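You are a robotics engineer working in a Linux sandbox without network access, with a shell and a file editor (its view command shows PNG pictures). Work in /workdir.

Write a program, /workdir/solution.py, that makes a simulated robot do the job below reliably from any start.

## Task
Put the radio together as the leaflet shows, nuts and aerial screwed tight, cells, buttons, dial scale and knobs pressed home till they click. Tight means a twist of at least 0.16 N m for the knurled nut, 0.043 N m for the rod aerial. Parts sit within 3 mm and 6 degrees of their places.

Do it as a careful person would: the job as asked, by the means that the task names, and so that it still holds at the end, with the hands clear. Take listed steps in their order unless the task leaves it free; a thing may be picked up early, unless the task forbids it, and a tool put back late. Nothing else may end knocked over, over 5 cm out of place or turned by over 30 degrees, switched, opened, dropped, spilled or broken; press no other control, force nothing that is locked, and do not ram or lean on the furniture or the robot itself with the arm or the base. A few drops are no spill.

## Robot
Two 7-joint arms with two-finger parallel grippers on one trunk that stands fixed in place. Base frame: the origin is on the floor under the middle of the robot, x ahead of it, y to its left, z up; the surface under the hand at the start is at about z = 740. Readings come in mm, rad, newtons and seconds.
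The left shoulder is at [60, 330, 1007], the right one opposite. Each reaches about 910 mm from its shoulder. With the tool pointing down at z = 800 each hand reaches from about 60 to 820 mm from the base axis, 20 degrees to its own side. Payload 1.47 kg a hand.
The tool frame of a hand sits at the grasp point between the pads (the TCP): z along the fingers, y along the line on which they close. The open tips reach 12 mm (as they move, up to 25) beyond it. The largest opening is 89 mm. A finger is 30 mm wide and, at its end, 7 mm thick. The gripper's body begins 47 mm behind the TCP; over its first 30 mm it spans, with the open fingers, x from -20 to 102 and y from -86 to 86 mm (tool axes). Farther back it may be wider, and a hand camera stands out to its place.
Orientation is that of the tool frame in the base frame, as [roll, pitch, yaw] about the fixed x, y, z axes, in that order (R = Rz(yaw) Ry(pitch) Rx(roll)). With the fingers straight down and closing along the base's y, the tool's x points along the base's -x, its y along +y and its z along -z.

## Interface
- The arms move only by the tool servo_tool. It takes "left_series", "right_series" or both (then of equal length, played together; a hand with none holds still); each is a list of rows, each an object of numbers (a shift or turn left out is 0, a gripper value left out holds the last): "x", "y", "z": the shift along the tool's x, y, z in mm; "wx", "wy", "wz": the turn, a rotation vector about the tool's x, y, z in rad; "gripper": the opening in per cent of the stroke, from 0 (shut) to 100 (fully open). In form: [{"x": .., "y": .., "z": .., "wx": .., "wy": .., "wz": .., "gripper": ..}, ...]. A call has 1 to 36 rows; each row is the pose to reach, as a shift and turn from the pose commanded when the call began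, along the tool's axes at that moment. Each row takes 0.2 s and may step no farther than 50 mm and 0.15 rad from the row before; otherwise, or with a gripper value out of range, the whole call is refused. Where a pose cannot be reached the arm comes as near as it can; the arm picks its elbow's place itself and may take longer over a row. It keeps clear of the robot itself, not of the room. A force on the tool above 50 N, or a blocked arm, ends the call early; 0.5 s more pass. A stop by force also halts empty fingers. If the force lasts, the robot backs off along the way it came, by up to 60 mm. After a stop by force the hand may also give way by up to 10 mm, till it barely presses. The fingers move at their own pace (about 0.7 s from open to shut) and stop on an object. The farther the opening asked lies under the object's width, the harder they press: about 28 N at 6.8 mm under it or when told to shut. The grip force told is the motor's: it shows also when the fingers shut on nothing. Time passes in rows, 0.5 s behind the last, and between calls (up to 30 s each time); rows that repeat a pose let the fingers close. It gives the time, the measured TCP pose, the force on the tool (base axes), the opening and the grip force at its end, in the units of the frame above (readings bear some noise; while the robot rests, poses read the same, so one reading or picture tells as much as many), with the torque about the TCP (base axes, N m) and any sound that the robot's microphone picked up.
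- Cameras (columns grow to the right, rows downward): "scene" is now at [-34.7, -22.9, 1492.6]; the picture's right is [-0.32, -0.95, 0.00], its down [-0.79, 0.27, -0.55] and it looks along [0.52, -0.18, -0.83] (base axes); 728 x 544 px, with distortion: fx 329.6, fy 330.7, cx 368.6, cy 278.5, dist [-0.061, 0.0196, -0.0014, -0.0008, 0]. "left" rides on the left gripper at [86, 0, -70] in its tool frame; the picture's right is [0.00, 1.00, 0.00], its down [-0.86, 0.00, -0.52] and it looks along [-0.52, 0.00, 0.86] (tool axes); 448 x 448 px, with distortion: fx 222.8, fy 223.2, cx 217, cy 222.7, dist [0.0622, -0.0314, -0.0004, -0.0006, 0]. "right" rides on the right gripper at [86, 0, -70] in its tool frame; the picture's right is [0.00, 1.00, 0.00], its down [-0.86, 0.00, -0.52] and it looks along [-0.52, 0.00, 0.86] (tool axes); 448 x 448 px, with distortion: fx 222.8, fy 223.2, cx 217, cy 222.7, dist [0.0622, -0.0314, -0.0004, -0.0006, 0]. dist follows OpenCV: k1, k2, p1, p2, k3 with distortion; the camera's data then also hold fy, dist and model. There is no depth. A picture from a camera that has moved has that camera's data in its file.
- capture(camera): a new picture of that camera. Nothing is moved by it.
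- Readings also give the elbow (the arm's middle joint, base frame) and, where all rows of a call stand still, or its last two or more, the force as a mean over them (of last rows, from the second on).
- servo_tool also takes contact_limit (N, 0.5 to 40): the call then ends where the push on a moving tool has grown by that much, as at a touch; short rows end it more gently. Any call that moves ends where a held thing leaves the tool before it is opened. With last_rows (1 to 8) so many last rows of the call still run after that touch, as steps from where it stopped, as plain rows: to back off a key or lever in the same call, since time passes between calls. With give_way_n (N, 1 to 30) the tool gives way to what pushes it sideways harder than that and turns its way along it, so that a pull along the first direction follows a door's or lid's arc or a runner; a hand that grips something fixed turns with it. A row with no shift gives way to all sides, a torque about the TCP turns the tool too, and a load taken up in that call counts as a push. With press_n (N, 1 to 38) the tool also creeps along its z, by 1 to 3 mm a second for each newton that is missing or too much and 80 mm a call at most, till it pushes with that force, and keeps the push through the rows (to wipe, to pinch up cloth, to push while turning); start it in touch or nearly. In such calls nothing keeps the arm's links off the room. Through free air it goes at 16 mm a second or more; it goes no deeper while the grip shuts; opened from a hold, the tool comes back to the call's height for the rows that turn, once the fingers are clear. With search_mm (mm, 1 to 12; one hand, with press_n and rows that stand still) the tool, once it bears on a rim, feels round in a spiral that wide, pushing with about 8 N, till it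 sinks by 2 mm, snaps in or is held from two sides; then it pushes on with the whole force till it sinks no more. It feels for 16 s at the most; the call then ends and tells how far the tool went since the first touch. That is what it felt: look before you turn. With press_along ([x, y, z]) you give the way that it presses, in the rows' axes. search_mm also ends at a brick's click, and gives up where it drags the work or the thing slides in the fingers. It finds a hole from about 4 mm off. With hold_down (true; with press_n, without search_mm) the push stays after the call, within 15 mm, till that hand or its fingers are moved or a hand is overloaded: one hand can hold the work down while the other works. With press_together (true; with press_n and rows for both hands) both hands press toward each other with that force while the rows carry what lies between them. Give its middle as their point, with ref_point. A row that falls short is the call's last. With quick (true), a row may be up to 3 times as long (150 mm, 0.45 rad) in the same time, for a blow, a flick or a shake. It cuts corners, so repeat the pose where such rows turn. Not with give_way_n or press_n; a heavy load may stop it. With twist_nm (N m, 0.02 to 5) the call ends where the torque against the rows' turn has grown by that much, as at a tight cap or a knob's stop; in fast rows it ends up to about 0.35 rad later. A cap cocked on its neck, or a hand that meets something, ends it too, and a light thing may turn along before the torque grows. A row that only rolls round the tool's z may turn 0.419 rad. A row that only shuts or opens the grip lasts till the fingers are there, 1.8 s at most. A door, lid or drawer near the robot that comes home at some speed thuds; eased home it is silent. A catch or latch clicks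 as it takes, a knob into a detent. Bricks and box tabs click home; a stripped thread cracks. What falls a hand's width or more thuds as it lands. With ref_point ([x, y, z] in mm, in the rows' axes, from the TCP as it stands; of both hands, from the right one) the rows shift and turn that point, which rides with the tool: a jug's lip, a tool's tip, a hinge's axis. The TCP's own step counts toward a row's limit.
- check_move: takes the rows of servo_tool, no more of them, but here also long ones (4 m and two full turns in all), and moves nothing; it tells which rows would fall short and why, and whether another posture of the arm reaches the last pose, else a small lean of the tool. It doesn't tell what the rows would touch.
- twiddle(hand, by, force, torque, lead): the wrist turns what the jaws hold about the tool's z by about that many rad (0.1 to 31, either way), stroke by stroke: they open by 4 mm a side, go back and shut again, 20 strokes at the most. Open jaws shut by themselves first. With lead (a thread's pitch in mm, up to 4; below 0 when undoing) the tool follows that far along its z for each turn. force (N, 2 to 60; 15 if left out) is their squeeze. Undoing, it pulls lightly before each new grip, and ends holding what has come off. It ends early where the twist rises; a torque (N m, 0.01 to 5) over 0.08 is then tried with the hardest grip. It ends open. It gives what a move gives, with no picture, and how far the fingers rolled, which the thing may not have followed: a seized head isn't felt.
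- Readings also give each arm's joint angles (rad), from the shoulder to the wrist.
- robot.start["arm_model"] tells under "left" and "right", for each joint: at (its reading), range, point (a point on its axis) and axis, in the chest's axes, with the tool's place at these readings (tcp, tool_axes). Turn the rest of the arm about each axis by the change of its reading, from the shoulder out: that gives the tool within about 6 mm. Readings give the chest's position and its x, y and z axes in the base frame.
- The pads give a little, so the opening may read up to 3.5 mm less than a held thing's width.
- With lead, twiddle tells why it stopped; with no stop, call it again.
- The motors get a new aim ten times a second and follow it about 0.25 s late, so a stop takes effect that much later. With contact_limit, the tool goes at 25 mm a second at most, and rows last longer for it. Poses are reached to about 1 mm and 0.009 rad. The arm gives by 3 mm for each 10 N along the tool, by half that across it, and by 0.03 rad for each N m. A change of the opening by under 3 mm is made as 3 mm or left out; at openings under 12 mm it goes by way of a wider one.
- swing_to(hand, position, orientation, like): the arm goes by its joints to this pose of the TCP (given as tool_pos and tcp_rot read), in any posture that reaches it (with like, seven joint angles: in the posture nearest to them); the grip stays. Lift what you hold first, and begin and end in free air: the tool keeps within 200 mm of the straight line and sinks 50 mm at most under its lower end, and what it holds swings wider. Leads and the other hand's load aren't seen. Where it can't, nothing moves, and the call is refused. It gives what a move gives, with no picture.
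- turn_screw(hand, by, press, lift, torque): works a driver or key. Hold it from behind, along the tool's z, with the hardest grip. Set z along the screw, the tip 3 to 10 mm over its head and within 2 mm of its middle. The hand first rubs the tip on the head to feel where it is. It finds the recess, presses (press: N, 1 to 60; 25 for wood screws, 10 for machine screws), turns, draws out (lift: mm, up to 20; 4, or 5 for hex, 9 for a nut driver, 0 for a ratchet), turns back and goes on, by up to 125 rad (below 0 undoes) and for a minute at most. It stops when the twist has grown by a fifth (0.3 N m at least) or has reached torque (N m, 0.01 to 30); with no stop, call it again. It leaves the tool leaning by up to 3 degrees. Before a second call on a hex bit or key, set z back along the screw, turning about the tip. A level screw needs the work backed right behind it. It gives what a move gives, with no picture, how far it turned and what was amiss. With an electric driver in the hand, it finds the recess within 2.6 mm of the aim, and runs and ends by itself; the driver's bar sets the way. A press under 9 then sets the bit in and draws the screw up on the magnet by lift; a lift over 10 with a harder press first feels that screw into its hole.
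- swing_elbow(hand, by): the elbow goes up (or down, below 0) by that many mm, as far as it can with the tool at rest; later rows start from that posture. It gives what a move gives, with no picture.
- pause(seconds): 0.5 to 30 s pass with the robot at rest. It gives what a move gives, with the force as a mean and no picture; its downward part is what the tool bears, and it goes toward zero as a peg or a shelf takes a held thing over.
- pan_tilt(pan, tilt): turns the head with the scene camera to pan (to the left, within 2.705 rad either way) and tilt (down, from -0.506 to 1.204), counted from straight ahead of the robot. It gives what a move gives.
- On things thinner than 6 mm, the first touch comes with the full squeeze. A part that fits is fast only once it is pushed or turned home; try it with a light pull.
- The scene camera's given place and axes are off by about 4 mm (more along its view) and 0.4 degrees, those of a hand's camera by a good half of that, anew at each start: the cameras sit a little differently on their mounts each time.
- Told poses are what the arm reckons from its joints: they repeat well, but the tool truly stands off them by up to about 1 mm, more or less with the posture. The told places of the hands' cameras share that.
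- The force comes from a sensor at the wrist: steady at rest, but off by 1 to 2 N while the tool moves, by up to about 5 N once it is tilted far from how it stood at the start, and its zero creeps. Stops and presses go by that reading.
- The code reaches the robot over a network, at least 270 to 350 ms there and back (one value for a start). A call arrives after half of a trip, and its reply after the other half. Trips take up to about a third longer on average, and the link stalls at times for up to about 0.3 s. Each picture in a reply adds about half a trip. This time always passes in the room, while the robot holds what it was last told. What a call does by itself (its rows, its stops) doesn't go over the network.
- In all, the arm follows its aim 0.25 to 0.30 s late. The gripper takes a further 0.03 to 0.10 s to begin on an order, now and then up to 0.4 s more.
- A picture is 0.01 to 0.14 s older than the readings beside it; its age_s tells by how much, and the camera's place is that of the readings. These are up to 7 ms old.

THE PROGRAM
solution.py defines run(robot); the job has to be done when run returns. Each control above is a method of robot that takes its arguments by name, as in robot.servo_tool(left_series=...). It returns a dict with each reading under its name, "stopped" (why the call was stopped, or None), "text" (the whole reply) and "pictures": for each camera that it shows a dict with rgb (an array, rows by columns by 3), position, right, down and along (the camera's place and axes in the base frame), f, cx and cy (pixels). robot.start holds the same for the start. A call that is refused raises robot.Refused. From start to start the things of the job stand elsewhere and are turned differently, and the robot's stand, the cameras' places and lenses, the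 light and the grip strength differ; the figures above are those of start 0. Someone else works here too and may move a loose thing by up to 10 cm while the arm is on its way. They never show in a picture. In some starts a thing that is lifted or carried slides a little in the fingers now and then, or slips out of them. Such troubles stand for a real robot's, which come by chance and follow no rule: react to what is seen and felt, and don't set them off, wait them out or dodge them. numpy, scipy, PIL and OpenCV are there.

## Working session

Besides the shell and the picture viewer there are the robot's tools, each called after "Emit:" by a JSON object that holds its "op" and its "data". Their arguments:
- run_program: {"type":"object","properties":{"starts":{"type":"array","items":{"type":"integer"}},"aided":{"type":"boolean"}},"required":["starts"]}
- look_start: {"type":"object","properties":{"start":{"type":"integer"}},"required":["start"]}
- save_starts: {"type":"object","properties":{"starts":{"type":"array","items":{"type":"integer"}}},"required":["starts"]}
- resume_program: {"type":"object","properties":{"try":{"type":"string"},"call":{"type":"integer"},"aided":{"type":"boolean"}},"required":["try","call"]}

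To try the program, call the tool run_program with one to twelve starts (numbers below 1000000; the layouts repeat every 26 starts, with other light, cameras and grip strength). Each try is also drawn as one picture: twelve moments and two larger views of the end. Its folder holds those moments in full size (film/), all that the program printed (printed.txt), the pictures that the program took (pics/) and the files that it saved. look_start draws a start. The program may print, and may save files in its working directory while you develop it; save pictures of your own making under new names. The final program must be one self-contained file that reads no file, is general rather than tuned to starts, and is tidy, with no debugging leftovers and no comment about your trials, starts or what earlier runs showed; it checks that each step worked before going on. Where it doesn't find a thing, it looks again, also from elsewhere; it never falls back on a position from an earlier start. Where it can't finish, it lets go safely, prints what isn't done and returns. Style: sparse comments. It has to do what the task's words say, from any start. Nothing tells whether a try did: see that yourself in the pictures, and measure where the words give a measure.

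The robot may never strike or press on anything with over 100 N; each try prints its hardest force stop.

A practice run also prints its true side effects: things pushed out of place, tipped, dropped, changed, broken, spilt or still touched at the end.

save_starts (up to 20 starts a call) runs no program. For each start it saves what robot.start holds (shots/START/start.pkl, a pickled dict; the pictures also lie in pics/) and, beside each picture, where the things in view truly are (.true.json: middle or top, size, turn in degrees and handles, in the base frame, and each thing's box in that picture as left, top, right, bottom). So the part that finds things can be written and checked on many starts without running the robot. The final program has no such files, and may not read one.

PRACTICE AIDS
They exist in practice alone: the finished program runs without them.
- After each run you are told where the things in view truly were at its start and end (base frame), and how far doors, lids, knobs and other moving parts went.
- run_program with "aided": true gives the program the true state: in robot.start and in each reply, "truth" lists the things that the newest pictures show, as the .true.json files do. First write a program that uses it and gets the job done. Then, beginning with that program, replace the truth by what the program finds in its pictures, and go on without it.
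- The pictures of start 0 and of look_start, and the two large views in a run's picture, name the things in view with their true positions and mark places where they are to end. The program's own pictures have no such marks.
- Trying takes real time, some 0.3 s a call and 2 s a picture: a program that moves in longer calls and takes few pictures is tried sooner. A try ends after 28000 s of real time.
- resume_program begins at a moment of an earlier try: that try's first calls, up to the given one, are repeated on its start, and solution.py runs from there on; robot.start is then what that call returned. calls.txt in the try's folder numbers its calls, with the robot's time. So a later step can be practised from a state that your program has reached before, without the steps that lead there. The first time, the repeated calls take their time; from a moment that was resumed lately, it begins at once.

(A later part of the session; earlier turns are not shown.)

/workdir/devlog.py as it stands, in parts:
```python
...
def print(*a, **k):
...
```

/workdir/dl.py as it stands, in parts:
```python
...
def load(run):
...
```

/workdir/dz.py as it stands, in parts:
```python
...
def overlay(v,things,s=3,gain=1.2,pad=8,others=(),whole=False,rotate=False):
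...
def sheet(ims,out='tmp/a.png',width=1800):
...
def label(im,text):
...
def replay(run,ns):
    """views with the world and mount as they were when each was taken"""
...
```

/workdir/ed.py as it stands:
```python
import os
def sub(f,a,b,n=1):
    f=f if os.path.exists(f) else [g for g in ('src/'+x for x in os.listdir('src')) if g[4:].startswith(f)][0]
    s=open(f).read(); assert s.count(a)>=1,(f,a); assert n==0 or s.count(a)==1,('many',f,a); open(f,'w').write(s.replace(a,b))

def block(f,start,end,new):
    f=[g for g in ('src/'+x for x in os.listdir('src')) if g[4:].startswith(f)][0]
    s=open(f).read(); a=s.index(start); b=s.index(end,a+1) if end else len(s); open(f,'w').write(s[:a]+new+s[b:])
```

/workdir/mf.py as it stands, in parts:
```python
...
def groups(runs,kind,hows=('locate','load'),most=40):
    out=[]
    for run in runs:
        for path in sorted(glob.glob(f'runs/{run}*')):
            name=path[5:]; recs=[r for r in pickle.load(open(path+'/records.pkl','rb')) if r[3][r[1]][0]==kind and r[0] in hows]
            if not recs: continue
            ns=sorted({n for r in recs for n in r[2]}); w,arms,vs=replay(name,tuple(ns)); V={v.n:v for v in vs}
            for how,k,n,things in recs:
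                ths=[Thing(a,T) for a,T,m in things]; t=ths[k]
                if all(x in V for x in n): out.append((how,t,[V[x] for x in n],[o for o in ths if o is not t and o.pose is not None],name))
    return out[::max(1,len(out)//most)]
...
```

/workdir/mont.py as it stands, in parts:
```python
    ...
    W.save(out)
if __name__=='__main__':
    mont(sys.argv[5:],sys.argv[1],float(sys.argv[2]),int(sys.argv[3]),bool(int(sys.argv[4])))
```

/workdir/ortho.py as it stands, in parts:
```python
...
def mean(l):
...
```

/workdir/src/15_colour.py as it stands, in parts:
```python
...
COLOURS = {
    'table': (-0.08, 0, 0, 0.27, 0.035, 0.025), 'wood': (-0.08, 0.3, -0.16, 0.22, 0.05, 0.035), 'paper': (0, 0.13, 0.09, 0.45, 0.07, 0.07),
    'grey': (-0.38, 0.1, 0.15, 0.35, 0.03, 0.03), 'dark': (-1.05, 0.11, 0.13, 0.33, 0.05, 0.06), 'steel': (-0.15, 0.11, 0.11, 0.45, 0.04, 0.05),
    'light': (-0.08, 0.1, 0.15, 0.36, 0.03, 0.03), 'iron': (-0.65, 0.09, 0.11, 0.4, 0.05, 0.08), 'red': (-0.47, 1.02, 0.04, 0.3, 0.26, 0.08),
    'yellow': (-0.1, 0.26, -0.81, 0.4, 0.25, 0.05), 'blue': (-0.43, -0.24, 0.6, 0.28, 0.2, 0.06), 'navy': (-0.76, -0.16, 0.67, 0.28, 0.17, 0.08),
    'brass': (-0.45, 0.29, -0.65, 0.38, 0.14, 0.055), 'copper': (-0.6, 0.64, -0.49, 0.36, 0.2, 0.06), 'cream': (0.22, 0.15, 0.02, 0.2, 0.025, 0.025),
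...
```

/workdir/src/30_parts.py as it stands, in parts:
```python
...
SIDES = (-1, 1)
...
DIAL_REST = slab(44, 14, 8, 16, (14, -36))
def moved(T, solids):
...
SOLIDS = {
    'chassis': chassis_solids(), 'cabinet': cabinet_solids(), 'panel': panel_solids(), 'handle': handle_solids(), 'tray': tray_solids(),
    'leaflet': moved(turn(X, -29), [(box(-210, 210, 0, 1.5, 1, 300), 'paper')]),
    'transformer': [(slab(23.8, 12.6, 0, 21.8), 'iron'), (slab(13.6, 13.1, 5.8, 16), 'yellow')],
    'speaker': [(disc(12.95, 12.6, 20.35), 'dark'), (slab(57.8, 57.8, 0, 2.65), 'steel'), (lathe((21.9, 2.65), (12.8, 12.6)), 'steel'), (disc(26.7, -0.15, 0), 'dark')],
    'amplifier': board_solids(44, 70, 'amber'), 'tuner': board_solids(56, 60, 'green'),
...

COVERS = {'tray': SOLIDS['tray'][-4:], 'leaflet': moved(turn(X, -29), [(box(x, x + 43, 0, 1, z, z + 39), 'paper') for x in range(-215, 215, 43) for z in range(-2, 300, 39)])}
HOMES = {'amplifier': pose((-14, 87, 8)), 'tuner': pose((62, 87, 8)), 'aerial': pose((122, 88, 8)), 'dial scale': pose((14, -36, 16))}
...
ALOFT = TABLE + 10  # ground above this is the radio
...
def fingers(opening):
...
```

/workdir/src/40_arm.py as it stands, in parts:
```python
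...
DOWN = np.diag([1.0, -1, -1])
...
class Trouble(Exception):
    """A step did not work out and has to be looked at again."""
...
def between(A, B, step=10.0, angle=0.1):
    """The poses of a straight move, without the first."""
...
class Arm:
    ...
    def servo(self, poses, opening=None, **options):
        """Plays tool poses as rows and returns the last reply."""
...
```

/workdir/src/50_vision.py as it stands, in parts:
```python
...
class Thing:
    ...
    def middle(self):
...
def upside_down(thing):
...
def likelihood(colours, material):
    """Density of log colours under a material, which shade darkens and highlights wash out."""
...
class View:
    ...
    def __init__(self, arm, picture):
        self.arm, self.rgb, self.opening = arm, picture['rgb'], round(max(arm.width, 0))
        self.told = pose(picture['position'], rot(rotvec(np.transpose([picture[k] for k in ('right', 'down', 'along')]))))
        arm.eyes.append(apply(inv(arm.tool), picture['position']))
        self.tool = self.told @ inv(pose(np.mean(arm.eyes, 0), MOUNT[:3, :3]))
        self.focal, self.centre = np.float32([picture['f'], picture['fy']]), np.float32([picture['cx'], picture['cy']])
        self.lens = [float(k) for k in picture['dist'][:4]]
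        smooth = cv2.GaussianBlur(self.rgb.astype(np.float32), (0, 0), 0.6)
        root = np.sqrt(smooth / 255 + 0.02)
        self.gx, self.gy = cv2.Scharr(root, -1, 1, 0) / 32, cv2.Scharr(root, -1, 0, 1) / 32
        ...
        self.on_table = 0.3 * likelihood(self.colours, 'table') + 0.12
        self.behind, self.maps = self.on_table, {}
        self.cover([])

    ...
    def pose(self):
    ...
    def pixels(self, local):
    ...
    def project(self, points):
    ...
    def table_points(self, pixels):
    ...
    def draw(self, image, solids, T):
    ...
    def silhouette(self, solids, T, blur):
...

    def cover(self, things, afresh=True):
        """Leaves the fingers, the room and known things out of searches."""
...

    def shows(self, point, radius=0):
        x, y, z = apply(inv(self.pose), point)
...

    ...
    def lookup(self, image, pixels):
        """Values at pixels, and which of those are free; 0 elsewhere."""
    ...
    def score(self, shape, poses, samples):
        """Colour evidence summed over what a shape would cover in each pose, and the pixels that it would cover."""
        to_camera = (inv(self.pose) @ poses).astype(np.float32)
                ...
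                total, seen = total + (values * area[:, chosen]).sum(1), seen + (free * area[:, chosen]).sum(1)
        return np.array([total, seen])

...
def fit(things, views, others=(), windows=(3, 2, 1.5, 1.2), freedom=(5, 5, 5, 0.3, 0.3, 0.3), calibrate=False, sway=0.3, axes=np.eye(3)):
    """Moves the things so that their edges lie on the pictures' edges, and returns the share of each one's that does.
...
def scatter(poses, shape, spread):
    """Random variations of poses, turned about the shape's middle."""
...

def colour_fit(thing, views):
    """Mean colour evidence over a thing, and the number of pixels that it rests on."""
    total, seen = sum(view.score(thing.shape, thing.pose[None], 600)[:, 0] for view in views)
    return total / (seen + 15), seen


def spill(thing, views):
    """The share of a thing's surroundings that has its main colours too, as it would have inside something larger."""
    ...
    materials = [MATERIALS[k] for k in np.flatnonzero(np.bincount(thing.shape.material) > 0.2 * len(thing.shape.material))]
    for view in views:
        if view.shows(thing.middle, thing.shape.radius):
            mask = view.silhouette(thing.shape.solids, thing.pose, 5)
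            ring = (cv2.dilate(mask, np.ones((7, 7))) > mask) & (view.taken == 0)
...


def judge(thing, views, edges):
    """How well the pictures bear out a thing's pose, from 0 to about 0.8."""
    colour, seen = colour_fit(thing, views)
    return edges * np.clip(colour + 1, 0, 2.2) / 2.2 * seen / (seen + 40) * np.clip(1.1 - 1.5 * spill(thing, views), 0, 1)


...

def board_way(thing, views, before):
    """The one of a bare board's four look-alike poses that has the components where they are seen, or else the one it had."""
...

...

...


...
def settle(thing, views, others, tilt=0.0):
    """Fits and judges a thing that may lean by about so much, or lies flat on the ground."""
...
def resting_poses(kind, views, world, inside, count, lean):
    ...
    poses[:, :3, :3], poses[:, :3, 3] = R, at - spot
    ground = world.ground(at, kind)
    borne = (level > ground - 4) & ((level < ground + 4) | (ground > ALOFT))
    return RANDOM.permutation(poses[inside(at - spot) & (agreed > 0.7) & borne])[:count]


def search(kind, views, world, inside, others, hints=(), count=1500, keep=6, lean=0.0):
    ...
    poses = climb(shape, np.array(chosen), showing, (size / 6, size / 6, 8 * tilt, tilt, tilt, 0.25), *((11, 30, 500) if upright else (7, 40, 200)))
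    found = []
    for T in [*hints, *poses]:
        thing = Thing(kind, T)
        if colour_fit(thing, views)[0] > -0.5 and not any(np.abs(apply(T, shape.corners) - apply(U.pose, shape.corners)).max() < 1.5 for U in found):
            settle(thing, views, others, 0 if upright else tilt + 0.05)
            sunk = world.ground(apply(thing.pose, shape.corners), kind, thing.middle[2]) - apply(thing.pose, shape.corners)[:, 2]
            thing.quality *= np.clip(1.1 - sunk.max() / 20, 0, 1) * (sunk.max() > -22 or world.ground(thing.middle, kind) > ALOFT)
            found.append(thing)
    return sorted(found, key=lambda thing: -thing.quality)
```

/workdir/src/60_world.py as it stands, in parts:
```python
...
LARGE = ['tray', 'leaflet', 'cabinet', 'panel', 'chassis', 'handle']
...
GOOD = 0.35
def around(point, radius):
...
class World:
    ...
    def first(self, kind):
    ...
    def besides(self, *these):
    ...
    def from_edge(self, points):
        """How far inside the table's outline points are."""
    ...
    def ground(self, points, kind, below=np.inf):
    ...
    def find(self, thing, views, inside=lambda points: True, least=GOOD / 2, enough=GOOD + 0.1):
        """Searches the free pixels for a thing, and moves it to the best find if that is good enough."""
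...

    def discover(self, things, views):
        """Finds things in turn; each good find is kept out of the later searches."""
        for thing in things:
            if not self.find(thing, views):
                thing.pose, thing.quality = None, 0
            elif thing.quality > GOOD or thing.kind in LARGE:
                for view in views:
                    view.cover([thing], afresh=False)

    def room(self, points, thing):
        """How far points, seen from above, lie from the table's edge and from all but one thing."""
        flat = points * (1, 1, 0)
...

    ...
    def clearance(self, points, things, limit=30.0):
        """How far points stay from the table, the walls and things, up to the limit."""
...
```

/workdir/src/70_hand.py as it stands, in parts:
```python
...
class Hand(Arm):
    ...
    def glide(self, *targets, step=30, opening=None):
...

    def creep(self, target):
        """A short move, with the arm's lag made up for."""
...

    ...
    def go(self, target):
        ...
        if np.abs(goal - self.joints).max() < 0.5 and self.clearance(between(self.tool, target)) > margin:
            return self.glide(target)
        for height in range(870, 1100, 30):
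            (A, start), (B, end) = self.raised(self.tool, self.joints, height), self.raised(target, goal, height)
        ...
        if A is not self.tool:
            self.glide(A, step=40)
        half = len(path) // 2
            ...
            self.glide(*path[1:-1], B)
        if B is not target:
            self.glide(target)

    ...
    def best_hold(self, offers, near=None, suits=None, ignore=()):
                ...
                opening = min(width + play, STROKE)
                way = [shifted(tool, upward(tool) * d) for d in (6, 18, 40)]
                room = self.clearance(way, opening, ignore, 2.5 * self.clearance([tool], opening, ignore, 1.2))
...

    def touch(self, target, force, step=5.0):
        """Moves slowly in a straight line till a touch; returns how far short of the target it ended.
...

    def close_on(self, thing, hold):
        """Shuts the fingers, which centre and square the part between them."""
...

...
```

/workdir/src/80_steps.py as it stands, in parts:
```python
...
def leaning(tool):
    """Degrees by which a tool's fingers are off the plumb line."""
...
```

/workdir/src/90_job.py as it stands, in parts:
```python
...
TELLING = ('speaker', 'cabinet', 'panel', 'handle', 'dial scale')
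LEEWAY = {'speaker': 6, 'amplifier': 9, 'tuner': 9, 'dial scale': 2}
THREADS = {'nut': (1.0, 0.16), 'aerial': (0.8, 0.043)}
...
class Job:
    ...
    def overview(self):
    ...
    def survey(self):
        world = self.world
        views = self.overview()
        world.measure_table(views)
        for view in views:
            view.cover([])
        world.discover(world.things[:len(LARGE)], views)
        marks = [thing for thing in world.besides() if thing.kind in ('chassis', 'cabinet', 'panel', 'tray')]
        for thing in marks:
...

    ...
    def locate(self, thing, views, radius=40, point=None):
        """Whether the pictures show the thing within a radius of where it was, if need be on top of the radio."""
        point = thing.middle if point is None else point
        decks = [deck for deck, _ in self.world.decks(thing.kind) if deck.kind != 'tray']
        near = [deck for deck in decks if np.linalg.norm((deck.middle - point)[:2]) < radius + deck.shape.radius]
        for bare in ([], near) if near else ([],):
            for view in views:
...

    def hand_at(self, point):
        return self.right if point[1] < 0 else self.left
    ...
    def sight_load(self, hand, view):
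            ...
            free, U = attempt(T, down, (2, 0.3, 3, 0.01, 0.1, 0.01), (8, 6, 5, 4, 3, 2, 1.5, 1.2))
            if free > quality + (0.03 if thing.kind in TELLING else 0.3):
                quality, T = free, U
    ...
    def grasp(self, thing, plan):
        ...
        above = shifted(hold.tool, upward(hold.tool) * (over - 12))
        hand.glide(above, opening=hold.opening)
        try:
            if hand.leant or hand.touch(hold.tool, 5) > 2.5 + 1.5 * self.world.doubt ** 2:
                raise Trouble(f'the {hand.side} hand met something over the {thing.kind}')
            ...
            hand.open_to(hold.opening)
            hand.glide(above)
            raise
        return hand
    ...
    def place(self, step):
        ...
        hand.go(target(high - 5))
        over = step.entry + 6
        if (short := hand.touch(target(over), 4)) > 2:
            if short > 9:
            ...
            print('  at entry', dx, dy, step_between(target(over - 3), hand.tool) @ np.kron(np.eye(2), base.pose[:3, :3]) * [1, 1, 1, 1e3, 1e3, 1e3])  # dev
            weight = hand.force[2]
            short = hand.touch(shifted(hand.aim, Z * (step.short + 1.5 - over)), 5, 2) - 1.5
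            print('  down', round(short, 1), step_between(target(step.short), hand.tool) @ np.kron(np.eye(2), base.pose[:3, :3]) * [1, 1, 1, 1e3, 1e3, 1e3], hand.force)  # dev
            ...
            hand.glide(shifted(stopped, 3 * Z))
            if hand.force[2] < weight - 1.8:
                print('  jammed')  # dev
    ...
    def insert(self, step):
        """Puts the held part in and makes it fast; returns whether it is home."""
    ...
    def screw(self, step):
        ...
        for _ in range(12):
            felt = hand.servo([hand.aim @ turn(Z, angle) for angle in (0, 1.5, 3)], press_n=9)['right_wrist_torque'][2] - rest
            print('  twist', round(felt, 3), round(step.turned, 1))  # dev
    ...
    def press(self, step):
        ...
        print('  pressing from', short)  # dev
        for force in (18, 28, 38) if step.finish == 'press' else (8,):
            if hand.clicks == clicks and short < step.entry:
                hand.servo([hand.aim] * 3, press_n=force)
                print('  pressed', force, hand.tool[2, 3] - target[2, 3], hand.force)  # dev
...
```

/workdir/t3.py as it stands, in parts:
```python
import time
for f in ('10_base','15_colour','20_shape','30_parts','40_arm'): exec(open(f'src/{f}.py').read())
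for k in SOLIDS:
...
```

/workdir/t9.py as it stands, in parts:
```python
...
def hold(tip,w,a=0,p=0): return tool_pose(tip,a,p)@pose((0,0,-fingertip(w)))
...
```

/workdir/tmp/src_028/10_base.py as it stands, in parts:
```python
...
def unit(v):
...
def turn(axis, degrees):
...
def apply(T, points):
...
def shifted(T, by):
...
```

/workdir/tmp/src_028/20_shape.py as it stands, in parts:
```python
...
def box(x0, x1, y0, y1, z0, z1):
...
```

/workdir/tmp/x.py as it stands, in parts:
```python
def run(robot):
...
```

```bash
cd /workdir && cp -r src tmp/src_029 && cat > tmp/e.py <<'E'
import sys; sys.path.insert(0,'.')
from ed import *
sub('30_parts',"""    'leaflet': moved(turn(X, -29), [(box(-210, 210, 0, 1.5, 1, 300), 'paper')]),""",
"""    'leaflet': [*moved(turn(X, -29), [(box(-210, 210, 0, 1.5, 1, 300), 'paper')]),
                (np.array([(s * 207, y, z) for s in SIDES for y, z in ((4, 0), (194, 0), (147, 258))]), 'rough')],""")
block('30_parts',"COVERS =","HOMES =","""# What is left out of searches, and what is taken for background, where that is not simply the thing's shape.
COVERS = {'tray': SOLIDS['tray'][-4:],
          'leaflet': [(apply(turn(X, lean), box(x, x + 43, 0, 1, z, z + 39)), 'paper')
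                      for lean, length in ((-29, 300), (-89, 200)) for x in range(-215, 215, 43) for z in range(-2, length, 39)]}
GROUNDS = {'tray': [SOLIDS['tray'][0], (DIAL_REST, 'dark')]}
""")
sub('50_vision',"self.behind, self.maps = self.on_table, {}\n        self.cover([])","self.decks, self.behind, self.maps = [], self.on_table, {}\n        self.cover([])")
block('50_vision',"    def cover(","    def shows(",'''    def cover(self, things, bare=()):
        """Leaves the fingers, the room and known things out of searches; the tray and bare decks count as background."""
        height, width = self.fingers.shape
        room = self.arm.world.from_edge(self.table_points(np.mgrid[2:height:4, 2:width:4].reshape(2, -1).T[:, ::-1])) < 16
        mask = np.zeros_like(self.fingers)
        for thing in things:
            if thing not in bare and self.shows(thing.middle, thing.shape.radius):
                self.draw(mask, COVERS.get(thing.kind, thing.shape.solids), thing.pose)
        self.taken = self.fingers | cv2.resize(room.reshape(height // 4, -1).astype(np.uint8), (width, height)) | cv2.dilate(mask, np.ones((5, 5)))
        decks = [thing for thing in things if thing.kind == 'tray' or thing in bare]
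        if decks != self.decks:
            self.decks, self.behind, self.maps = decks, self.on_table + sum(map(self.on_deck, decks)), {}

    def on_deck(self, deck):
        """For each pixel, the density of its colour if it shows the deck."""
        solids = GROUNDS.get(deck.kind, deck.shape.solids)
        return sum(self.silhouette([solid for solid in solids if solid[1] == material], deck.pose, 11) * likelihood(self.colours, material)
                   * (0.33 if material == 'wood' else 0.7) for material in COLOURS.keys() & {material for _, material in solids})

''')
block('60_world',"    def discover(","    def room(",'''    def discover(self, things, views):
        """Finds things in turn; what is known and each good find are kept out of the searches."""
        known = self.besides(*things)
        for thing in things:
            for view in views:
                view.cover(known)
            thing.pose, thing.quality = None, 0
            if self.find(thing, views) and (thing.quality > GOOD or thing.kind in LARGE):
                known.append(thing)

''')
sub('90_job',"""        for view in views:
            view.cover([])
        world.discover""","        world.discover")
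sub('90_job',"""        for view in views:
            view.cover(world.besides())
        world.discover""","        world.discover")
sub('90_job',"""        views = self.overview()
        thing.pose = None
        for view in views:
            view.cover(self.world.besides())
        self.world.discover([thing], views)
""","        self.world.discover([thing], self.overview())\n")
block('90_job',"        for bare in ([], near)","    def hand_at",'''        best = 0
        for bare in ([], near) if near else ([],):
            if best < 0.6:
                for view in views:
                    view.cover(self.world.besides(thing), bare)
                found, thing.pose = thing.pose, before
                if self.world.find(thing, views, around(point, radius + thing.shape.radius), max(GOOD, best + 0.03), 0.7):
                    best = thing.quality
                    print('  locate', thing.kind, True, round(thing.quality, 2), thing.middle, 'moved', thing.middle - point, 'tilt', round(leaning(thing.pose @ pose(R=DOWN)), 1), 'BARE' * bool(bare))  # dev
                else:
                    thing.pose = found
        best or print('  locate', thing.kind, False)  # dev
        return best > 0

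''')
sub('90_job',"        point = thing.middle if point is None else point\n","        before, point = thing.pose, thing.middle if point is None else point\n")
sub('90_job',"if free > quality + (0.03 if thing.kind in TELLING else 0.3):","shift = np.linalg.norm(apply(U - T, thing.shape.middle))\n            if free > quality + min(0.04 + 0.05 * shift + (thing.kind not in TELLING), 0.3):")
sub('90_job',"""            weight = hand.force[2]
""","")
sub('90_job',"        over = step.entry + 6\n","        over, weight = step.entry + 6, hand.force[2]\n")
sub('90_job',"if hand.force[2] < weight - 1.8:","if hand.force[2] < weight - 1.8 and short + step.short < step.entry:")
sub('90_job',"""        hand.glide(above, opening=hold.opening)
        try:
""","""        try:
            hand.approach(above, hold.opening)
""")
sub('90_job',"hand.servo([hand.aim @ turn(Z, angle) for angle in (0, 1.5, 3)], press_n=9)","hand.bear_down([hand.aim @ turn(Z, angle) for angle in (0, 1.5, 3)], 9)")
sub('90_job',"""        for force in (18, 28, 38) if step.finish == 'press' else (8,):
            if hand.clicks == clicks and short < step.entry:
                hand.servo([hand.aim] * 3, press_n=force)""","""        for force in (16, 23, 30, 38) if step.finish == 'press' else (8,):
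            if hand.clicks == clicks and -1.9 < short < step.entry:
                hand.bear_down([hand.aim] * 3, force)""")
sub('90_job',"""        hand.glide(above)
        return home""","""        hand.glide(shifted(hand.aim, -8 * hand.push_way()), above)
        return home""")
sub('70_hand',"""    def creep(self""",'''    def approach(self, target, opening=None):
        """A straight move that feels its way where room gets short."""
        poses = [self.aim, *between(self.aim, target)]
        room = [self.clearance([T], opening, limit=7) for T in poses]
        tight = next((k for k, free in enumerate(room) if free < room[0] - 2), None)
        if tight is None:
            return self.glide(target, step=35, opening=opening)
        print('  tight', np.round(room))  # dev
        self.glide(poses[tight - 1], opening=opening)
        if self.touch(target, 6) > 3:
            self.glide(poses[tight - 1])
            raise Trouble(f'the {self.side} hand met something on its way')

    def creep(self''')
sub('70_hand',"            return self.glide(target)\n","            return self.approach(target)\n")
sub('70_hand',"self.glide(A, step=40)","self.approach(A)")
sub('70_hand',"""        if B is not target:
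            self.glide(target)""","""        if B is not target:
            self.approach(target)""")
sub('70_hand',"for d in (6, 18, 40)]","for d in (6, 18, 36, 60)]")
sub('70_hand',"""    def close_on(self""",'''    def push_way(self):
        """The way to press for a plumb force, since the arm gives outward under load."""
        return unit(0.45 * unit((self.shoulder - self.aim[:3, 3]) * (1, 1, 0)) - Z)

    def bear_down(self, poses, force):
        return self.servo(poses, press_n=force, press_along=(self.push_way() @ self.aim[:3, :3]).tolist())

    def close_on(self''')
E
python3 tmp/e.py && grep -h "pressing from" runs/02[689]*/dev.txt | awk '{print int($3+100.5)-100}' | sort -n | uniq -c | tr '\n' ';'; cat > q.py <<'E'
from dz import *
ims=[]
def case(run,kind,ns,point=None,radius=60,whole=False):
    w,arms,vs=replay(run,ns); c=[t for t in w.things if t.kind.startswith(kind) and not t.mounted]
    t=min(c,key=lambda t:1e4 if t.pose is None else np.linalg.norm(t.middle-vs[-1].tool[:3,3]))
    job=Job.__new__(Job); job.world=w; t0=time.time()
    p=point if point is not None else (t.middle if t.pose is not None else vs[-1].table_points(np.array([[224.,170]]))[0])
    ok=job.locate(t,vs,radius,np.array(p,float))
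    print(run,kind,ns,ok,round(time.time()-t0,1))
    if t.pose is not None:
        ims.extend(label(overlay(v,[t],600 if whole else 300,others=w.besides(t),pad=12,whole=whole),f'{run[9:]} {v.n} {t.quality:.2f}') for v in vs)
if __name__=='__main__':
    case('029_start40','dial',(673,),(503,-338,848),150)
    case('029_start40','dial',(673,675),(503,-338,848),150)
    case('029_start40','dial',(705,),None,150)
    case('029_start40','dial',(757,759))
    for ns in ((381,),(381,383),(392,),(392,394),(400,402),(404,406),(410,412)): case('029_start43','handle',ns,None,100)
    sheet(ims)
E
cp q.py cs.py; python3 q.py
```

```text
      1 -3;     19 0;     72 1;     19 2;      3 3;      3 4;      3 5;      9 6;     34 7;     17 8;      3 9;  locate dial scale True 0.77 [ 502.62 -338.23  851.03] moved [-0.38 -0.23  3.03] tilt 16.7 BARE
029_start40 dial (673,) True 0.4
  locate dial scale True 0.77 [ 502.93 -338.29  851.4 ] moved [-0.07 -0.29  3.4 ] tilt 9.8 BARE
029_start40 dial (673, 675) True 1.0
  locate dial scale False
029_start40 dial (705,) False 0.0
  locate dial scale True 0.75 [ 503.01 -337.94  851.86] moved [ 5.93 -4.71 11.8 ] tilt 0.0 BARE
029_start40 dial (757, 759) True 0.6
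  locate handle False
029_start43 handle (381,) False 0.3
  locate handle True 0.37 [ 352.65 -391.83  855.91] moved [ -3.4  -24.47  -0.78] tilt 84.2 
029_start43 handle (381, 383) True 1.0
  locate handle False
029_start43 handle (392,) False 0.3
  locate handle False
029_start43 handle (392, 394) False 0.4
  locate handle True 0.51 [ 350.6  -396.45  853.73] moved [-2.36 -2.57 -1.18] tilt 65.7 
029_start43 handle (400, 402) True 1.8
  locate handle True 0.48 [ 352.03 -414.07  748.1 ] moved [  -6.42  -15.09 -105.42] tilt 90.0 
029_start43 handle (404, 406) True 1.5
  locate handle True 0.46 [ 350.69 -398.89  851.91] moved [-0.56 -2.23 -3.07] tilt 66.0 
  locate handle True 0.49 [ 350.86 -398.68  852.13] moved [-0.39 -2.02 -2.85] tilt 66.2 BARE
029_start43 handle (410, 412) True 1.7
```

View /workdir/tmp/a.png

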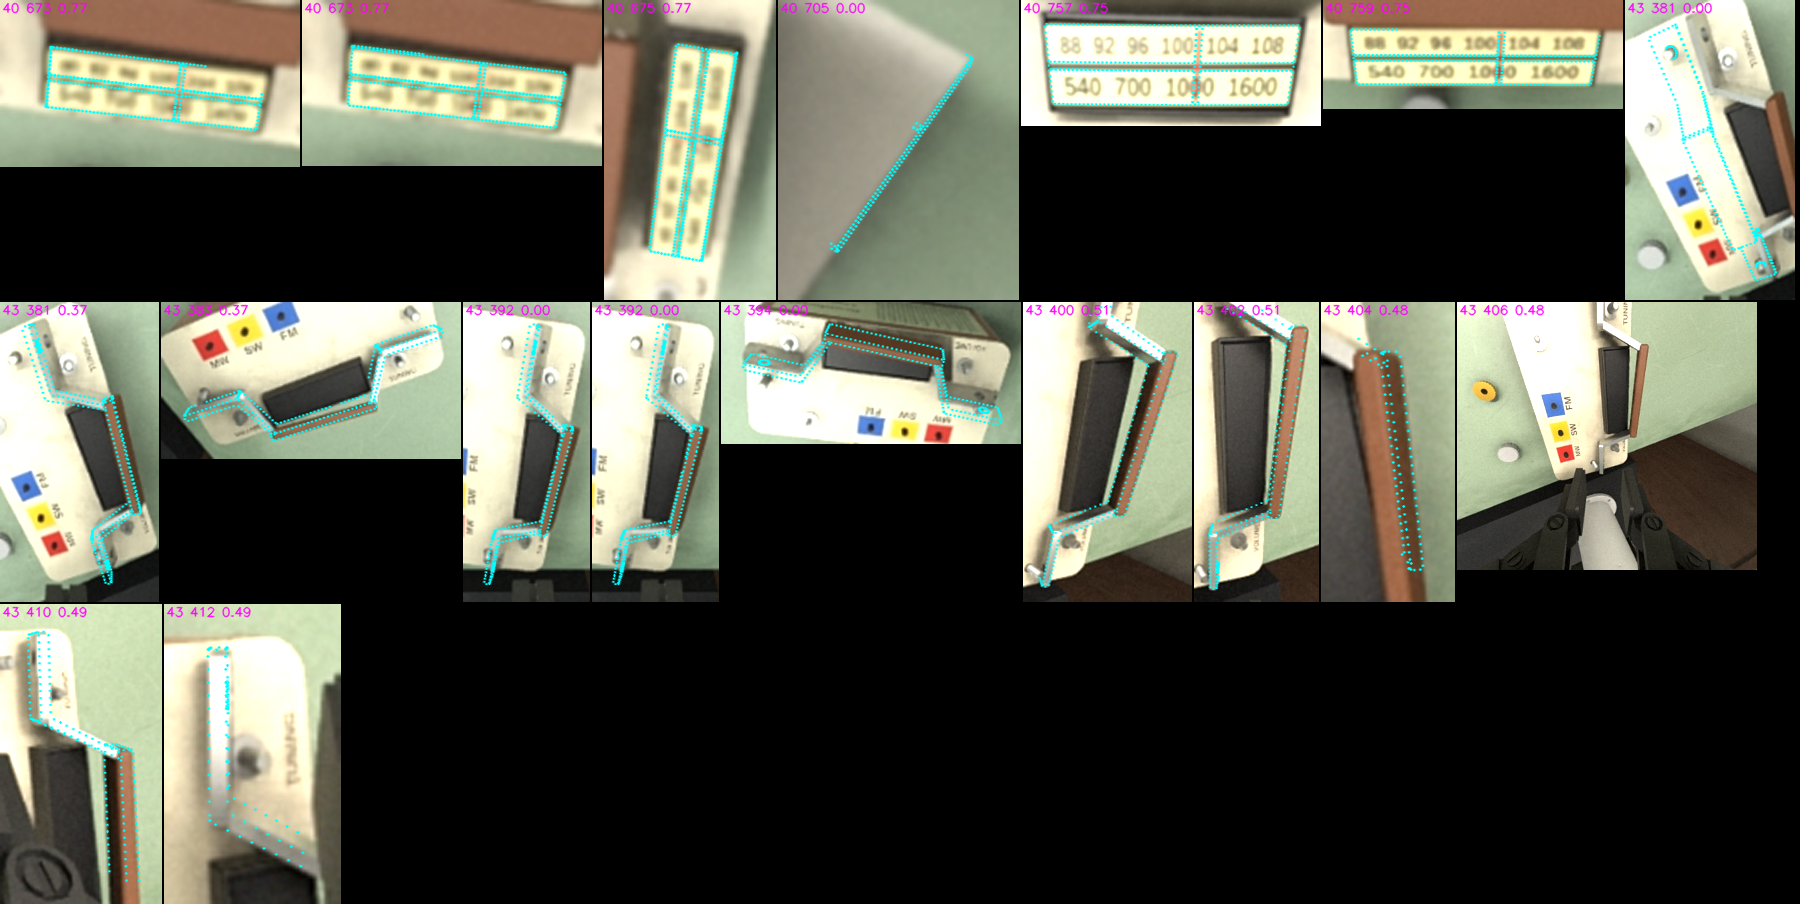

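```bash
cd /workdir && cat > tmp/e.py <<'E'
import sys; sys.path.insert(0,'.')
from ed import *
sub('50_vision',"    ground = world.ground(at, kind)\n","    ground = world.ground(at - spot + R @ shape.middle, kind)\n")
block('50_vision',"            self.decks, self.behind, self.maps = decks","    def shows(",'''            self.decks, self.behind, self.maps = decks, self.on_table + self.on_decks(decks), {}

    def on_decks(self, decks):
        """For each pixel, the density of its colour if it shows the topmost deck there."""
        density = 0
        for deck in sorted(decks, key=lowest):
            solids = GROUNDS.get(deck.kind, deck.shape.solids)
            density = density * cv2.dilate(1 - self.silhouette(solids, deck.pose, 1), np.ones((7, 7)))
            for material in COLOURS.keys() & {material for _, material in solids}:
                mask = self.silhouette([solid for solid in solids if solid[1] == material], deck.pose, 11)
                density = density + mask * likelihood(self.colours, material) * (0.33 if material == 'wood' else 0.7)
        return density

''')
E
python3 tmp/e.py; python3 q.py; cat > q.py <<'E'
from dz import *
w,arms,vs=replay('029_start43',(400,402)); t=w.first('handle'); job=Job.__new__(Job); job.world=w; job.locate(t,vs); T=t.pose; ims=[]
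for ns in ((381,383),(392,394),(404,406),(400,402)):
    w,arms,vs=replay('029_start43',ns); t=w.first('handle')
    for v in vs: v.cover(w.besides(t),[w.first('panel'),w.first('chassis')])
    s=settle(Thing('handle',T),vs,w.besides(t),.2); s=settle(s,vs,w.besides(t),.2); print(s.quality,colour_fit(s,vs),spill(s,vs),fit([s],vs,w.besides(t)),s.middle,s.pose[2,:3])
    ims+=[overlay(v,[s],440,others=w.besides(t)) for v in vs]
sheet(ims)
E
python3 q.py
```

```text
  locate dial scale True 0.67 [ 501.35 -338.14  846.7 ] moved [-1.65 -0.14 -1.3 ] tilt 11.0 BARE
029_start40 dial (673,) True 0.6
  locate dial scale True 0.74 [ 503.05 -338.32  851.85] moved [ 0.05 -0.32  3.85] tilt 8.6 BARE
029_start40 dial (673, 675) True 1.2
  locate dial scale False
029_start40 dial (705,) False 0.0
  locate dial scale True 0.77 [ 503.   -337.95  851.85] moved [ 5.92 -4.72 11.79] tilt 0.0 BARE
029_start40 dial (757, 759) True 0.5
  locate handle False
029_start43 handle (381,) False 0.3
  locate handle True 0.5 [ 352.82 -395.38  853.62] moved [ -3.22 -28.02  -3.07] tilt 62.1 BARE
029_start43 handle (381, 383) True 1.2
  locate handle True 0.39 [ 350.48 -392.28  846.44] moved [-1.42 -0.65 -9.39] tilt 90.0 BARE
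029_start43 handle (392,) True 0.3
  locate handle False
029_start43 handle (392, 394) False 0.6
  locate handle True 0.48 [ 354.26 -445.08  780.66] moved [  1.3  -51.2  -74.25] tilt 21.7 
029_start43 handle (400, 402) True 1.9
  locate handle True 0.45 [ 350.47 -397.52  853.01] moved [-7.98  1.46 -0.51] tilt 65.6 
029_start43 handle (404, 406) True 1.8
  locate handle True 0.46 [ 350.69 -398.89  851.91] moved [-0.56 -2.23 -3.07] tilt 66.0 
  locate handle True 0.54 [ 350.78 -398.79  852.  ] moved [-0.47 -2.13 -2.98] tilt 66.1 BARE
029_start43 handle (410, 412) True 1.6
  locate handle True 0.51 [ 350.63 -396.38  853.85] moved [-2.33 -2.5  -1.06] tilt 65.6 
0.5202811267418983 (np.float32(0.85601354), np.float32(2402.8247)) 0.008765522279035792 [0.63] [ 352.79 -395.4   852.27] [-0.01  0.92  0.4 ]
0.43562467868678023 (np.float32(0.7193095), np.float32(3348.3655)) 0.029637760702524697 [0.56] [ 352.52 -395.31  852.18] [0.01 0.91 0.42]
0.4787920816097794 (np.float32(1.1080451), np.float32(6131.938)) 0.02382198952879581 [0.52] [ 350.4 -397.3  852.3] [-0.01  0.91  0.41]
0.49481958052299463 (np.float32(1.0815969), np.float32(6937.4365)) 0.05506263048016701 [0.53] [ 350.57 -396.43  853.76] [0.04 0.91 0.41]
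```

View /workdir/tmp/a.png

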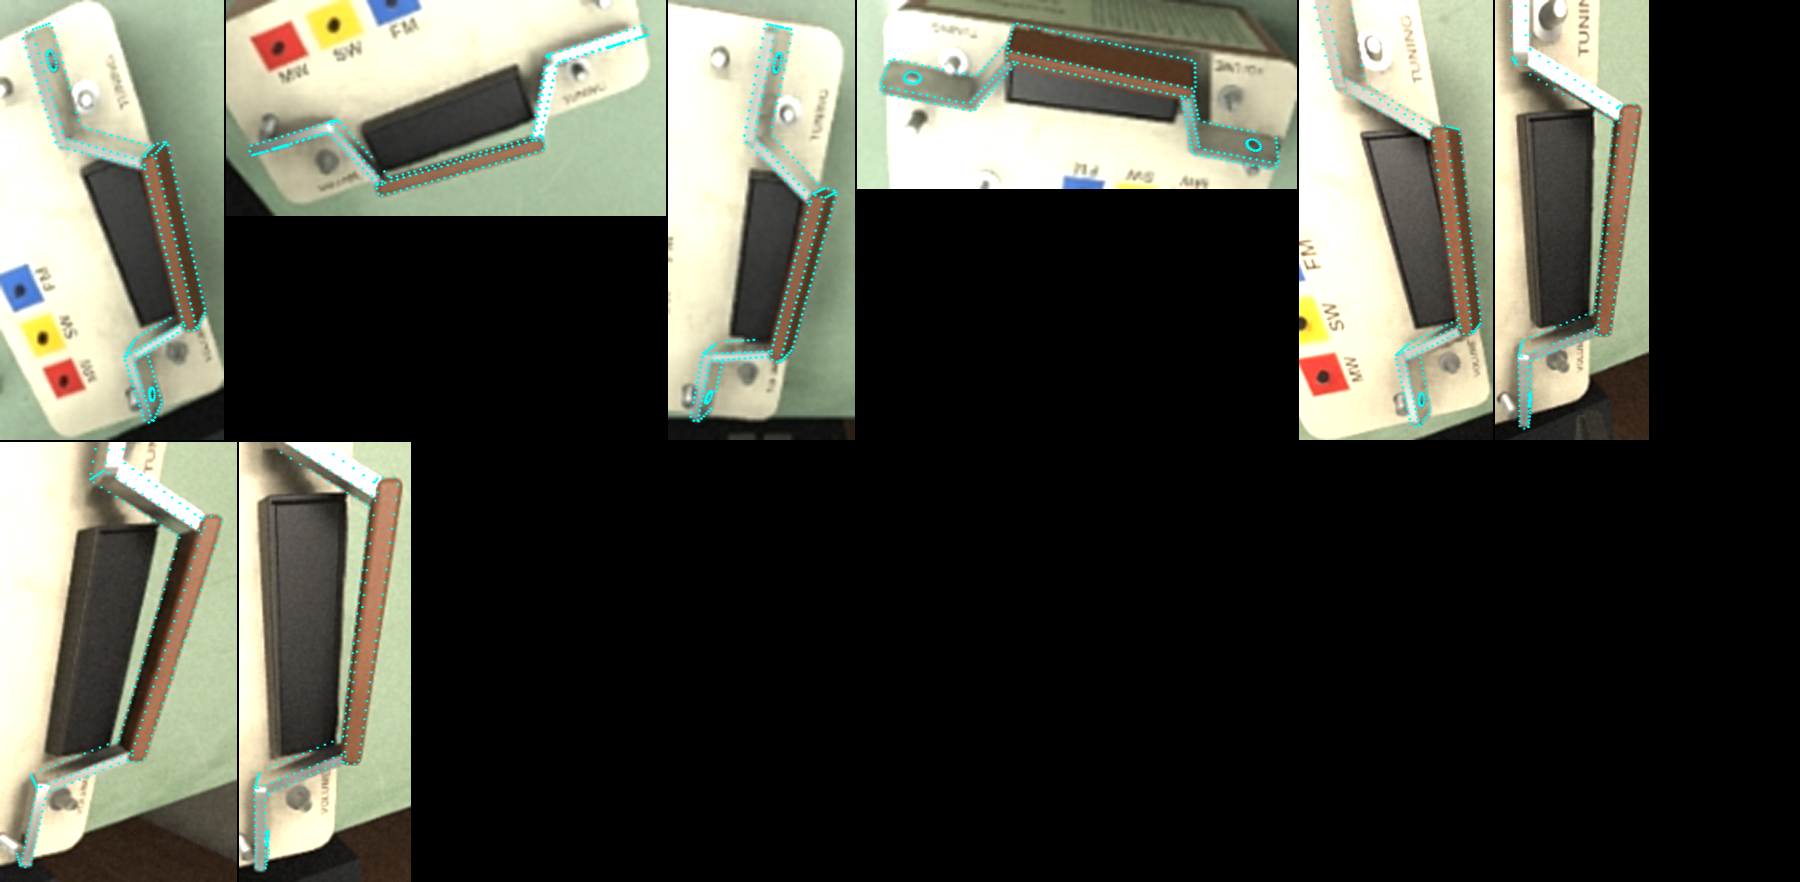

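```bash
cd /workdir && cat > tmp/e.py <<'E'
import sys; sys.path.insert(0,'.')
from ed import *
sub('50_vision','''"""Colour evidence summed over what a shape would cover in each pose, and the pixels that it would cover."""''','''"""For each pose of a shape: the colour evidence summed over it, its free pixels and all its pixels."""''')
sub('50_vision',"return np.array([total, seen])","return np.array([total, seen, area.sum(1)])")
block('50_vision',"def colour_fit","def spill",'''def colour_fit(thing, views):
    """Mean colour evidence over a thing, and from 0 to 1 whether enough of it shows."""
    total, seen, whole = np.hstack([view.score(thing.shape, thing.pose[None], 600) for view in views])
    return total.sum() / (seen.sum() + 15), seen.sum() / (seen.sum() + 40) * min(0.55 + (seen / (whole + 1)).max(), 1)


''')
sub('50_vision',"""    colour, seen = colour_fit(thing, views)
    return edges * np.clip(colour + 1, 0, 2.2) / 2.2 * seen / (seen + 40) *""","""    colour, shown = colour_fit(thing, views)
    return edges * np.clip(colour + 1, 0, 2.2) / 2.2 * shown *""")
block('50_vision',"    found = []\n    for T in [*hints, *poses]",None,'''    found = []

    def weigh(T, tilt):
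        thing = Thing(kind, T)
        if colour_fit(thing, views)[0] > -0.5 and not any(np.abs(apply(T, shape.corners) - apply(U.pose, shape.corners)).max() < 1.5 for U in found):
            settle(thing, views, others, tilt)
            sunk = world.ground(apply(thing.pose, shape.corners), kind, thing.middle[2]) - apply(thing.pose, shape.corners)[:, 2]
            thing.quality *= np.clip(1.1 - sunk.max() / 20, 0, 1) * (sunk.max() > -22 or world.ground(thing.middle, kind) > ALOFT)
            found.append(thing)
            found.sort(key=lambda find: -find.quality)

    for T in [*hints, *poses]:
        weigh(T, 0 if upright else tilt + 0.05)
    for _ in range(6 if lean and found else 0):
        weigh(scatter(found[0].pose[None], shape, np.repeat((1 + size / 50, 0.07), 3))[0], 0.3)
    return found


''')
sub('90_job',"for bare in ([], near) if near else ([],):","for bare in ([[], near] if near else [[]])[::-1 if self.world.ground(point, thing.kind) > ALOFT else 1]:")
sub('90_job',"'tuner': 9, 'dial scale': 2}","'tuner': 9, 'handle': 6, 'dial scale': 2, 'nut': 2.5, 'volume knob': 3.5, 'tuning knob': 3.5}")
E
python3 tmp/e.py; python3 cs.py;  (NV=12 OMP_NUM_THREADS=1 python3 t6.py 029_start40 029_start44 029_start46 028_start22 & NV=12 OMP_NUM_THREADS=1 python3 t6.py 029_start41 028_start17 028_start21 029_start51; wait) 2>&1 | cut -c1-300; grep -B8 -A3 "fingers found" runs/029_start4[15]/dev.txt | cut -c26-200
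```

```text
  locate dial scale True 0.78 [ 502.66 -338.26  851.32] moved [-0.34 -0.26  3.32] tilt 18.2 BARE
029_start40 dial (673,) True 0.4
  locate dial scale True 0.77 [ 503.02 -338.33  851.9 ] moved [ 0.02 -0.33  3.9 ] tilt 10.4 BARE
029_start40 dial (673, 675) True 1.0
  locate dial scale False
029_start40 dial (705,) False 0.0
  locate dial scale True 0.91 [ 503.41 -338.65  853.96] moved [ 6.34 -5.42 13.9 ] tilt 180.0 BARE
029_start40 dial (757, 759) True 0.8
  locate handle True 0.43 [ 352.26 -395.3   851.13] moved [ -3.78 -27.94  -5.56] tilt 65.6 BARE
029_start43 handle (381,) True 0.5
  locate handle True 0.53 [ 352.78 -395.39  852.18] moved [ -3.27 -28.02  -4.51] tilt 66.9 BARE
029_start43 handle (381, 383) True 1.5
  locate handle True 0.35 [ 352.36 -390.98  851.77] moved [ 0.46  0.64 -4.06] tilt 90.0 BARE
029_start43 handle (392,) True 0.5
  locate handle True 0.45 [ 352.55 -395.27  852.17] moved [ 0.65 -3.64 -3.66] tilt 65.2 BARE
029_start43 handle (392, 394) True 0.9
  locate handle True 0.49 [ 350.62 -396.4   853.82] moved [-2.34 -2.51 -1.1 ] tilt 65.7 BARE
029_start43 handle (400, 402) True 2.5
  locate handle True 0.43 [ 350.5  -397.44  852.7 ] moved [-7.94  1.54 -0.82] tilt 66.2 BARE
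  locate handle True 0.58 [ 350.51 -407.63  793.73] moved [ -7.94  -8.65 -59.8 ] tilt 80.4 
029_start43 handle (404, 406) True 2.4
  locate handle True 0.54 [ 350.78 -398.77  852.03] moved [-0.47 -2.11 -2.95] tilt 66.1 BARE
029_start43 handle (410, 412) True 2.1
41 26 table [  19. -262.] leaflet [288.  60.] -92 0.0 amplifier 0.33 e2 | tuner 0.35 e3
40 33 table [  24. -262.] leaflet [264.  54.] -93 0.0 cabinet 0.58 e1 YAW-179 | amplifier 0.30 e1 | tuner 0.33 e2
17 27 table [  23. -243.] leaflet [268.  76.] -89 0.0 amplifier 0.24 e1
44 28 table [  28. -268.] leaflet [244.  23.] -85 0.0 
21 32 table [  26. -265.] leaflet [248.  72.] -85 0.0 amplifier 0.22 e2 | tuner 0.22 e3 | nut 0.34 e2
46 29 table [  24. -263.] leaflet [248.  29.] -89 0.0 
51 28 table [  18. -263.] leaflet [290.  64.] -89 0.0 amplifier 0.36 e2
22 28 table [  21. -264.] leaflet [267.  56.] -91 0.0 amplifier 0.35 e3 | tuner 0.35 e1
    [301] 545.3 servo r 3   [453.1, -605.2, 823.4] F [0.0, 0.0, -0.7] w 41.0 
    [302] capture right
  locate panel True 0.81 [ 474.04 -625.59  750.  ] moved [-0.14 -2.04  0.  ] tilt 0.0 
    [303] 547.2 servo r 1  g41 [456.7, -603.9, 803.5] F [-0.6, 0.2, -0.7] w 41.0 
    [304] 549.2 servo r 6 {'contact_limit': 5}  [456.5, -603.8, 775.5] F [-0.3, 0.1, -0.5] w 41.0 
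    [305] 550.9 servo r 2  g0 [456.5, -603.7, 775.4] F [-0.2, 0.3, -0.5] w 0.0 
    [306] 552.2 servo r 1  g41 [456.5, -603.7, 775.4] F [-0.2, 0.2, -0.3] w 41.7 
    [307] 553.4 servo r 1   [456.6, -603.6, 802.8] F [-0.4, 0.1, -0.9] w 41.7 
panel: the fingers found 0.0 mm, not the panel
    [308] 555.2 servo r 5   [479.1, -622.5, 923.1] F [0.2, 0.2, -0.9] w 41.7 
    [309] capture right
  locate panel True 0.84 [ 529.16 -664.27  750.  ] moved [ 55.12 -38.68   0.  ] tilt 0.0 

    [328] 611.8 servo r 3   [731.1, -259.9, 819.0] F [0.4, 0.3, 0.4] w 40.0 
    [329] capture right
  locate nut True 0.59 [ 734.68 -258.98  746.55] moved [-0.37 -1.75  0.  ] tilt 0.0 
    [330] 614.1 servo r 1  g40 [734.7, -259.2, 797.6] F [0.1, 0.5, -0.2] w 40.0 
    [331] 616.2 servo r 6 {'contact_limit': 5}  [735.1, -259.3, 769.7] F [0.3, 0.4, 0.5] w 40.0 
    [332] 617.8 servo r 2  g0 [734.9, -259.2, 771.1] F [0.2, 0.3, 0.6] w 0.0 
    [333] 619.3 servo r 1  g40 [734.9, -259.2, 771.1] F [0.5, 0.3, 0.4] w 40.0 
    [334] 621.2 servo r 1   [734.3, -258.8, 797.0] F [0.2, 0.2, 0.6] w 40.0 
nut: the fingers found 0.0 mm, not the nut
    [335] 623.3 servo r 2   [734.6, -259.1, 870.0] F [0.5, 0.1, 0.5] w 40.0 
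    [336] 625.4 swing r    [666.9, -259.1, 909.6] F [0.4, 0.4, 0.6] w 40.0 
    [337] capture right
```

```bash
cd /workdir && cat > tmp/e.py <<'E'
import sys; sys.path.insert(0,'.')
from ed import *
sub('50_vision',"or world.ground(thing.middle, kind) > ALOFT)","or ALOFT < world.ground(thing.middle, kind) < thing.middle[2] + 5)")
sub('50_vision',"def board_way(",'''def print_contrast(T, views):
    """How strongly the line along the dial scale's face shows at best; None where no picture could show it."""
    points = apply(T, [[(x, y, 3.5) for y in np.arange(-3.5, 3.6, 0.5)] for x in range(-24, 25, 3)])
    contrasts = []
    for view in views:
        sight = view.pose[:3, 3] - T[:3, 3]
        brightness, free = view.lookup(view.colours[..., 0], view.project(points))
        if sight @ T[:3, 2] / (sight @ sight) > 1 / 330 and free.all(1).sum() > 4:
            profile = brightness[free.all(1)].mean(0)
            contrasts.append((np.minimum(profile[:-8], profile[8:]) - profile[4:-4]).max())
    return max(contrasts, default=None)


def board_way(''')
E
python3 tmp/e.py; cat > q.py <<'E'
from dz import *
for d in sorted(glob.glob('runs/02[89]*')):
    run=d[5:]; rec=[r for r in pickle.load(open(d+'/records.pkl','rb')) if r[0]=='locate' and r[3][r[1]][0]=='dial scale']
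    if not rec: continue
    w,arms,vs=replay(run,[n for r in rec for n in r[2]]); out=[]
    for r in rec:
        T=r[3][r[1]][1]; t=Thing('dial scale',T); U=T if T[2,2]>0 else upside_down(t); V=[v for v in vs if v.n in r[2]]
        c=print_contrast(U,V); out.append(f"{r[2][-1]}:{'U' if T[2,2]>0 else 'D'}{len(V)} {c and round(float(c),2)}")
    print(run,' '.join(out))
E
python3 q.py
```

```text
028_start13 1793:U2 0.81 1804:U1 0.3 1809:U2 1.01
028_start15 1545:U2 0.66 1555:U1 -0.02 1561:D2 -0.0 1570:D2 -0.0 1579:U1 -0.01 1584:D2 -0.01 1595:D2 -0.01 1604:U1 -0.0 1609:D2 -0.01 1620:D2 -0.01 1629:U1 -0.0 1633:D2 -0.0 1641:D2 -0.0 1810:D2 -0.0 1819:D2 -0.0
028_start16 555:U2 0.87
028_start17 1252:U2 0.87 1262:U1 -0.0 1267:D2 -0.02 1276:D2 0.0
028_start19 1181:U2 0.97 1191:U1 0.17 1196:U2 1.0
028_start21 1118:U2 1.11 1129:U1 0.43 1135:U2 1.08 1143:U1 0.2 1148:U2 1.11
028_start22 594:U2 0.74
028_start23 1232:U2 1.07 1242:U1 -0.0 1250:D2 -0.01 1259:D2 -0.0 1269:U1 -0.01 1276:D2 -0.0 1284:D2 -0.0 1294:U1 -0.01 1301:D2 -0.01 1312:D2 -0.01 1318:D2 -0.0 1328:U1 -0.01 1335:D2 -0.01 1343:D2 -0.0
028_start24 628:U2 0.85
029_start39 562:U2 1.22
029_start40 614:U2 0.61 623:U1 None 631:U2 0.42 655:U1 0.11 663:U2 0.67 705:U1 -0.02 754:U1 0.1 759:U2 0.7
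029_start41 511:U2 0.94
029_start44 612:U2 0.84 622:U1 0.35 627:U2 1.1 644:U2 1.17
029_start45 541:U2 0.95
029_start46 650:U2 0.97
029_start47 611:U2 0.92
029_start51 582:U2 0.56
```

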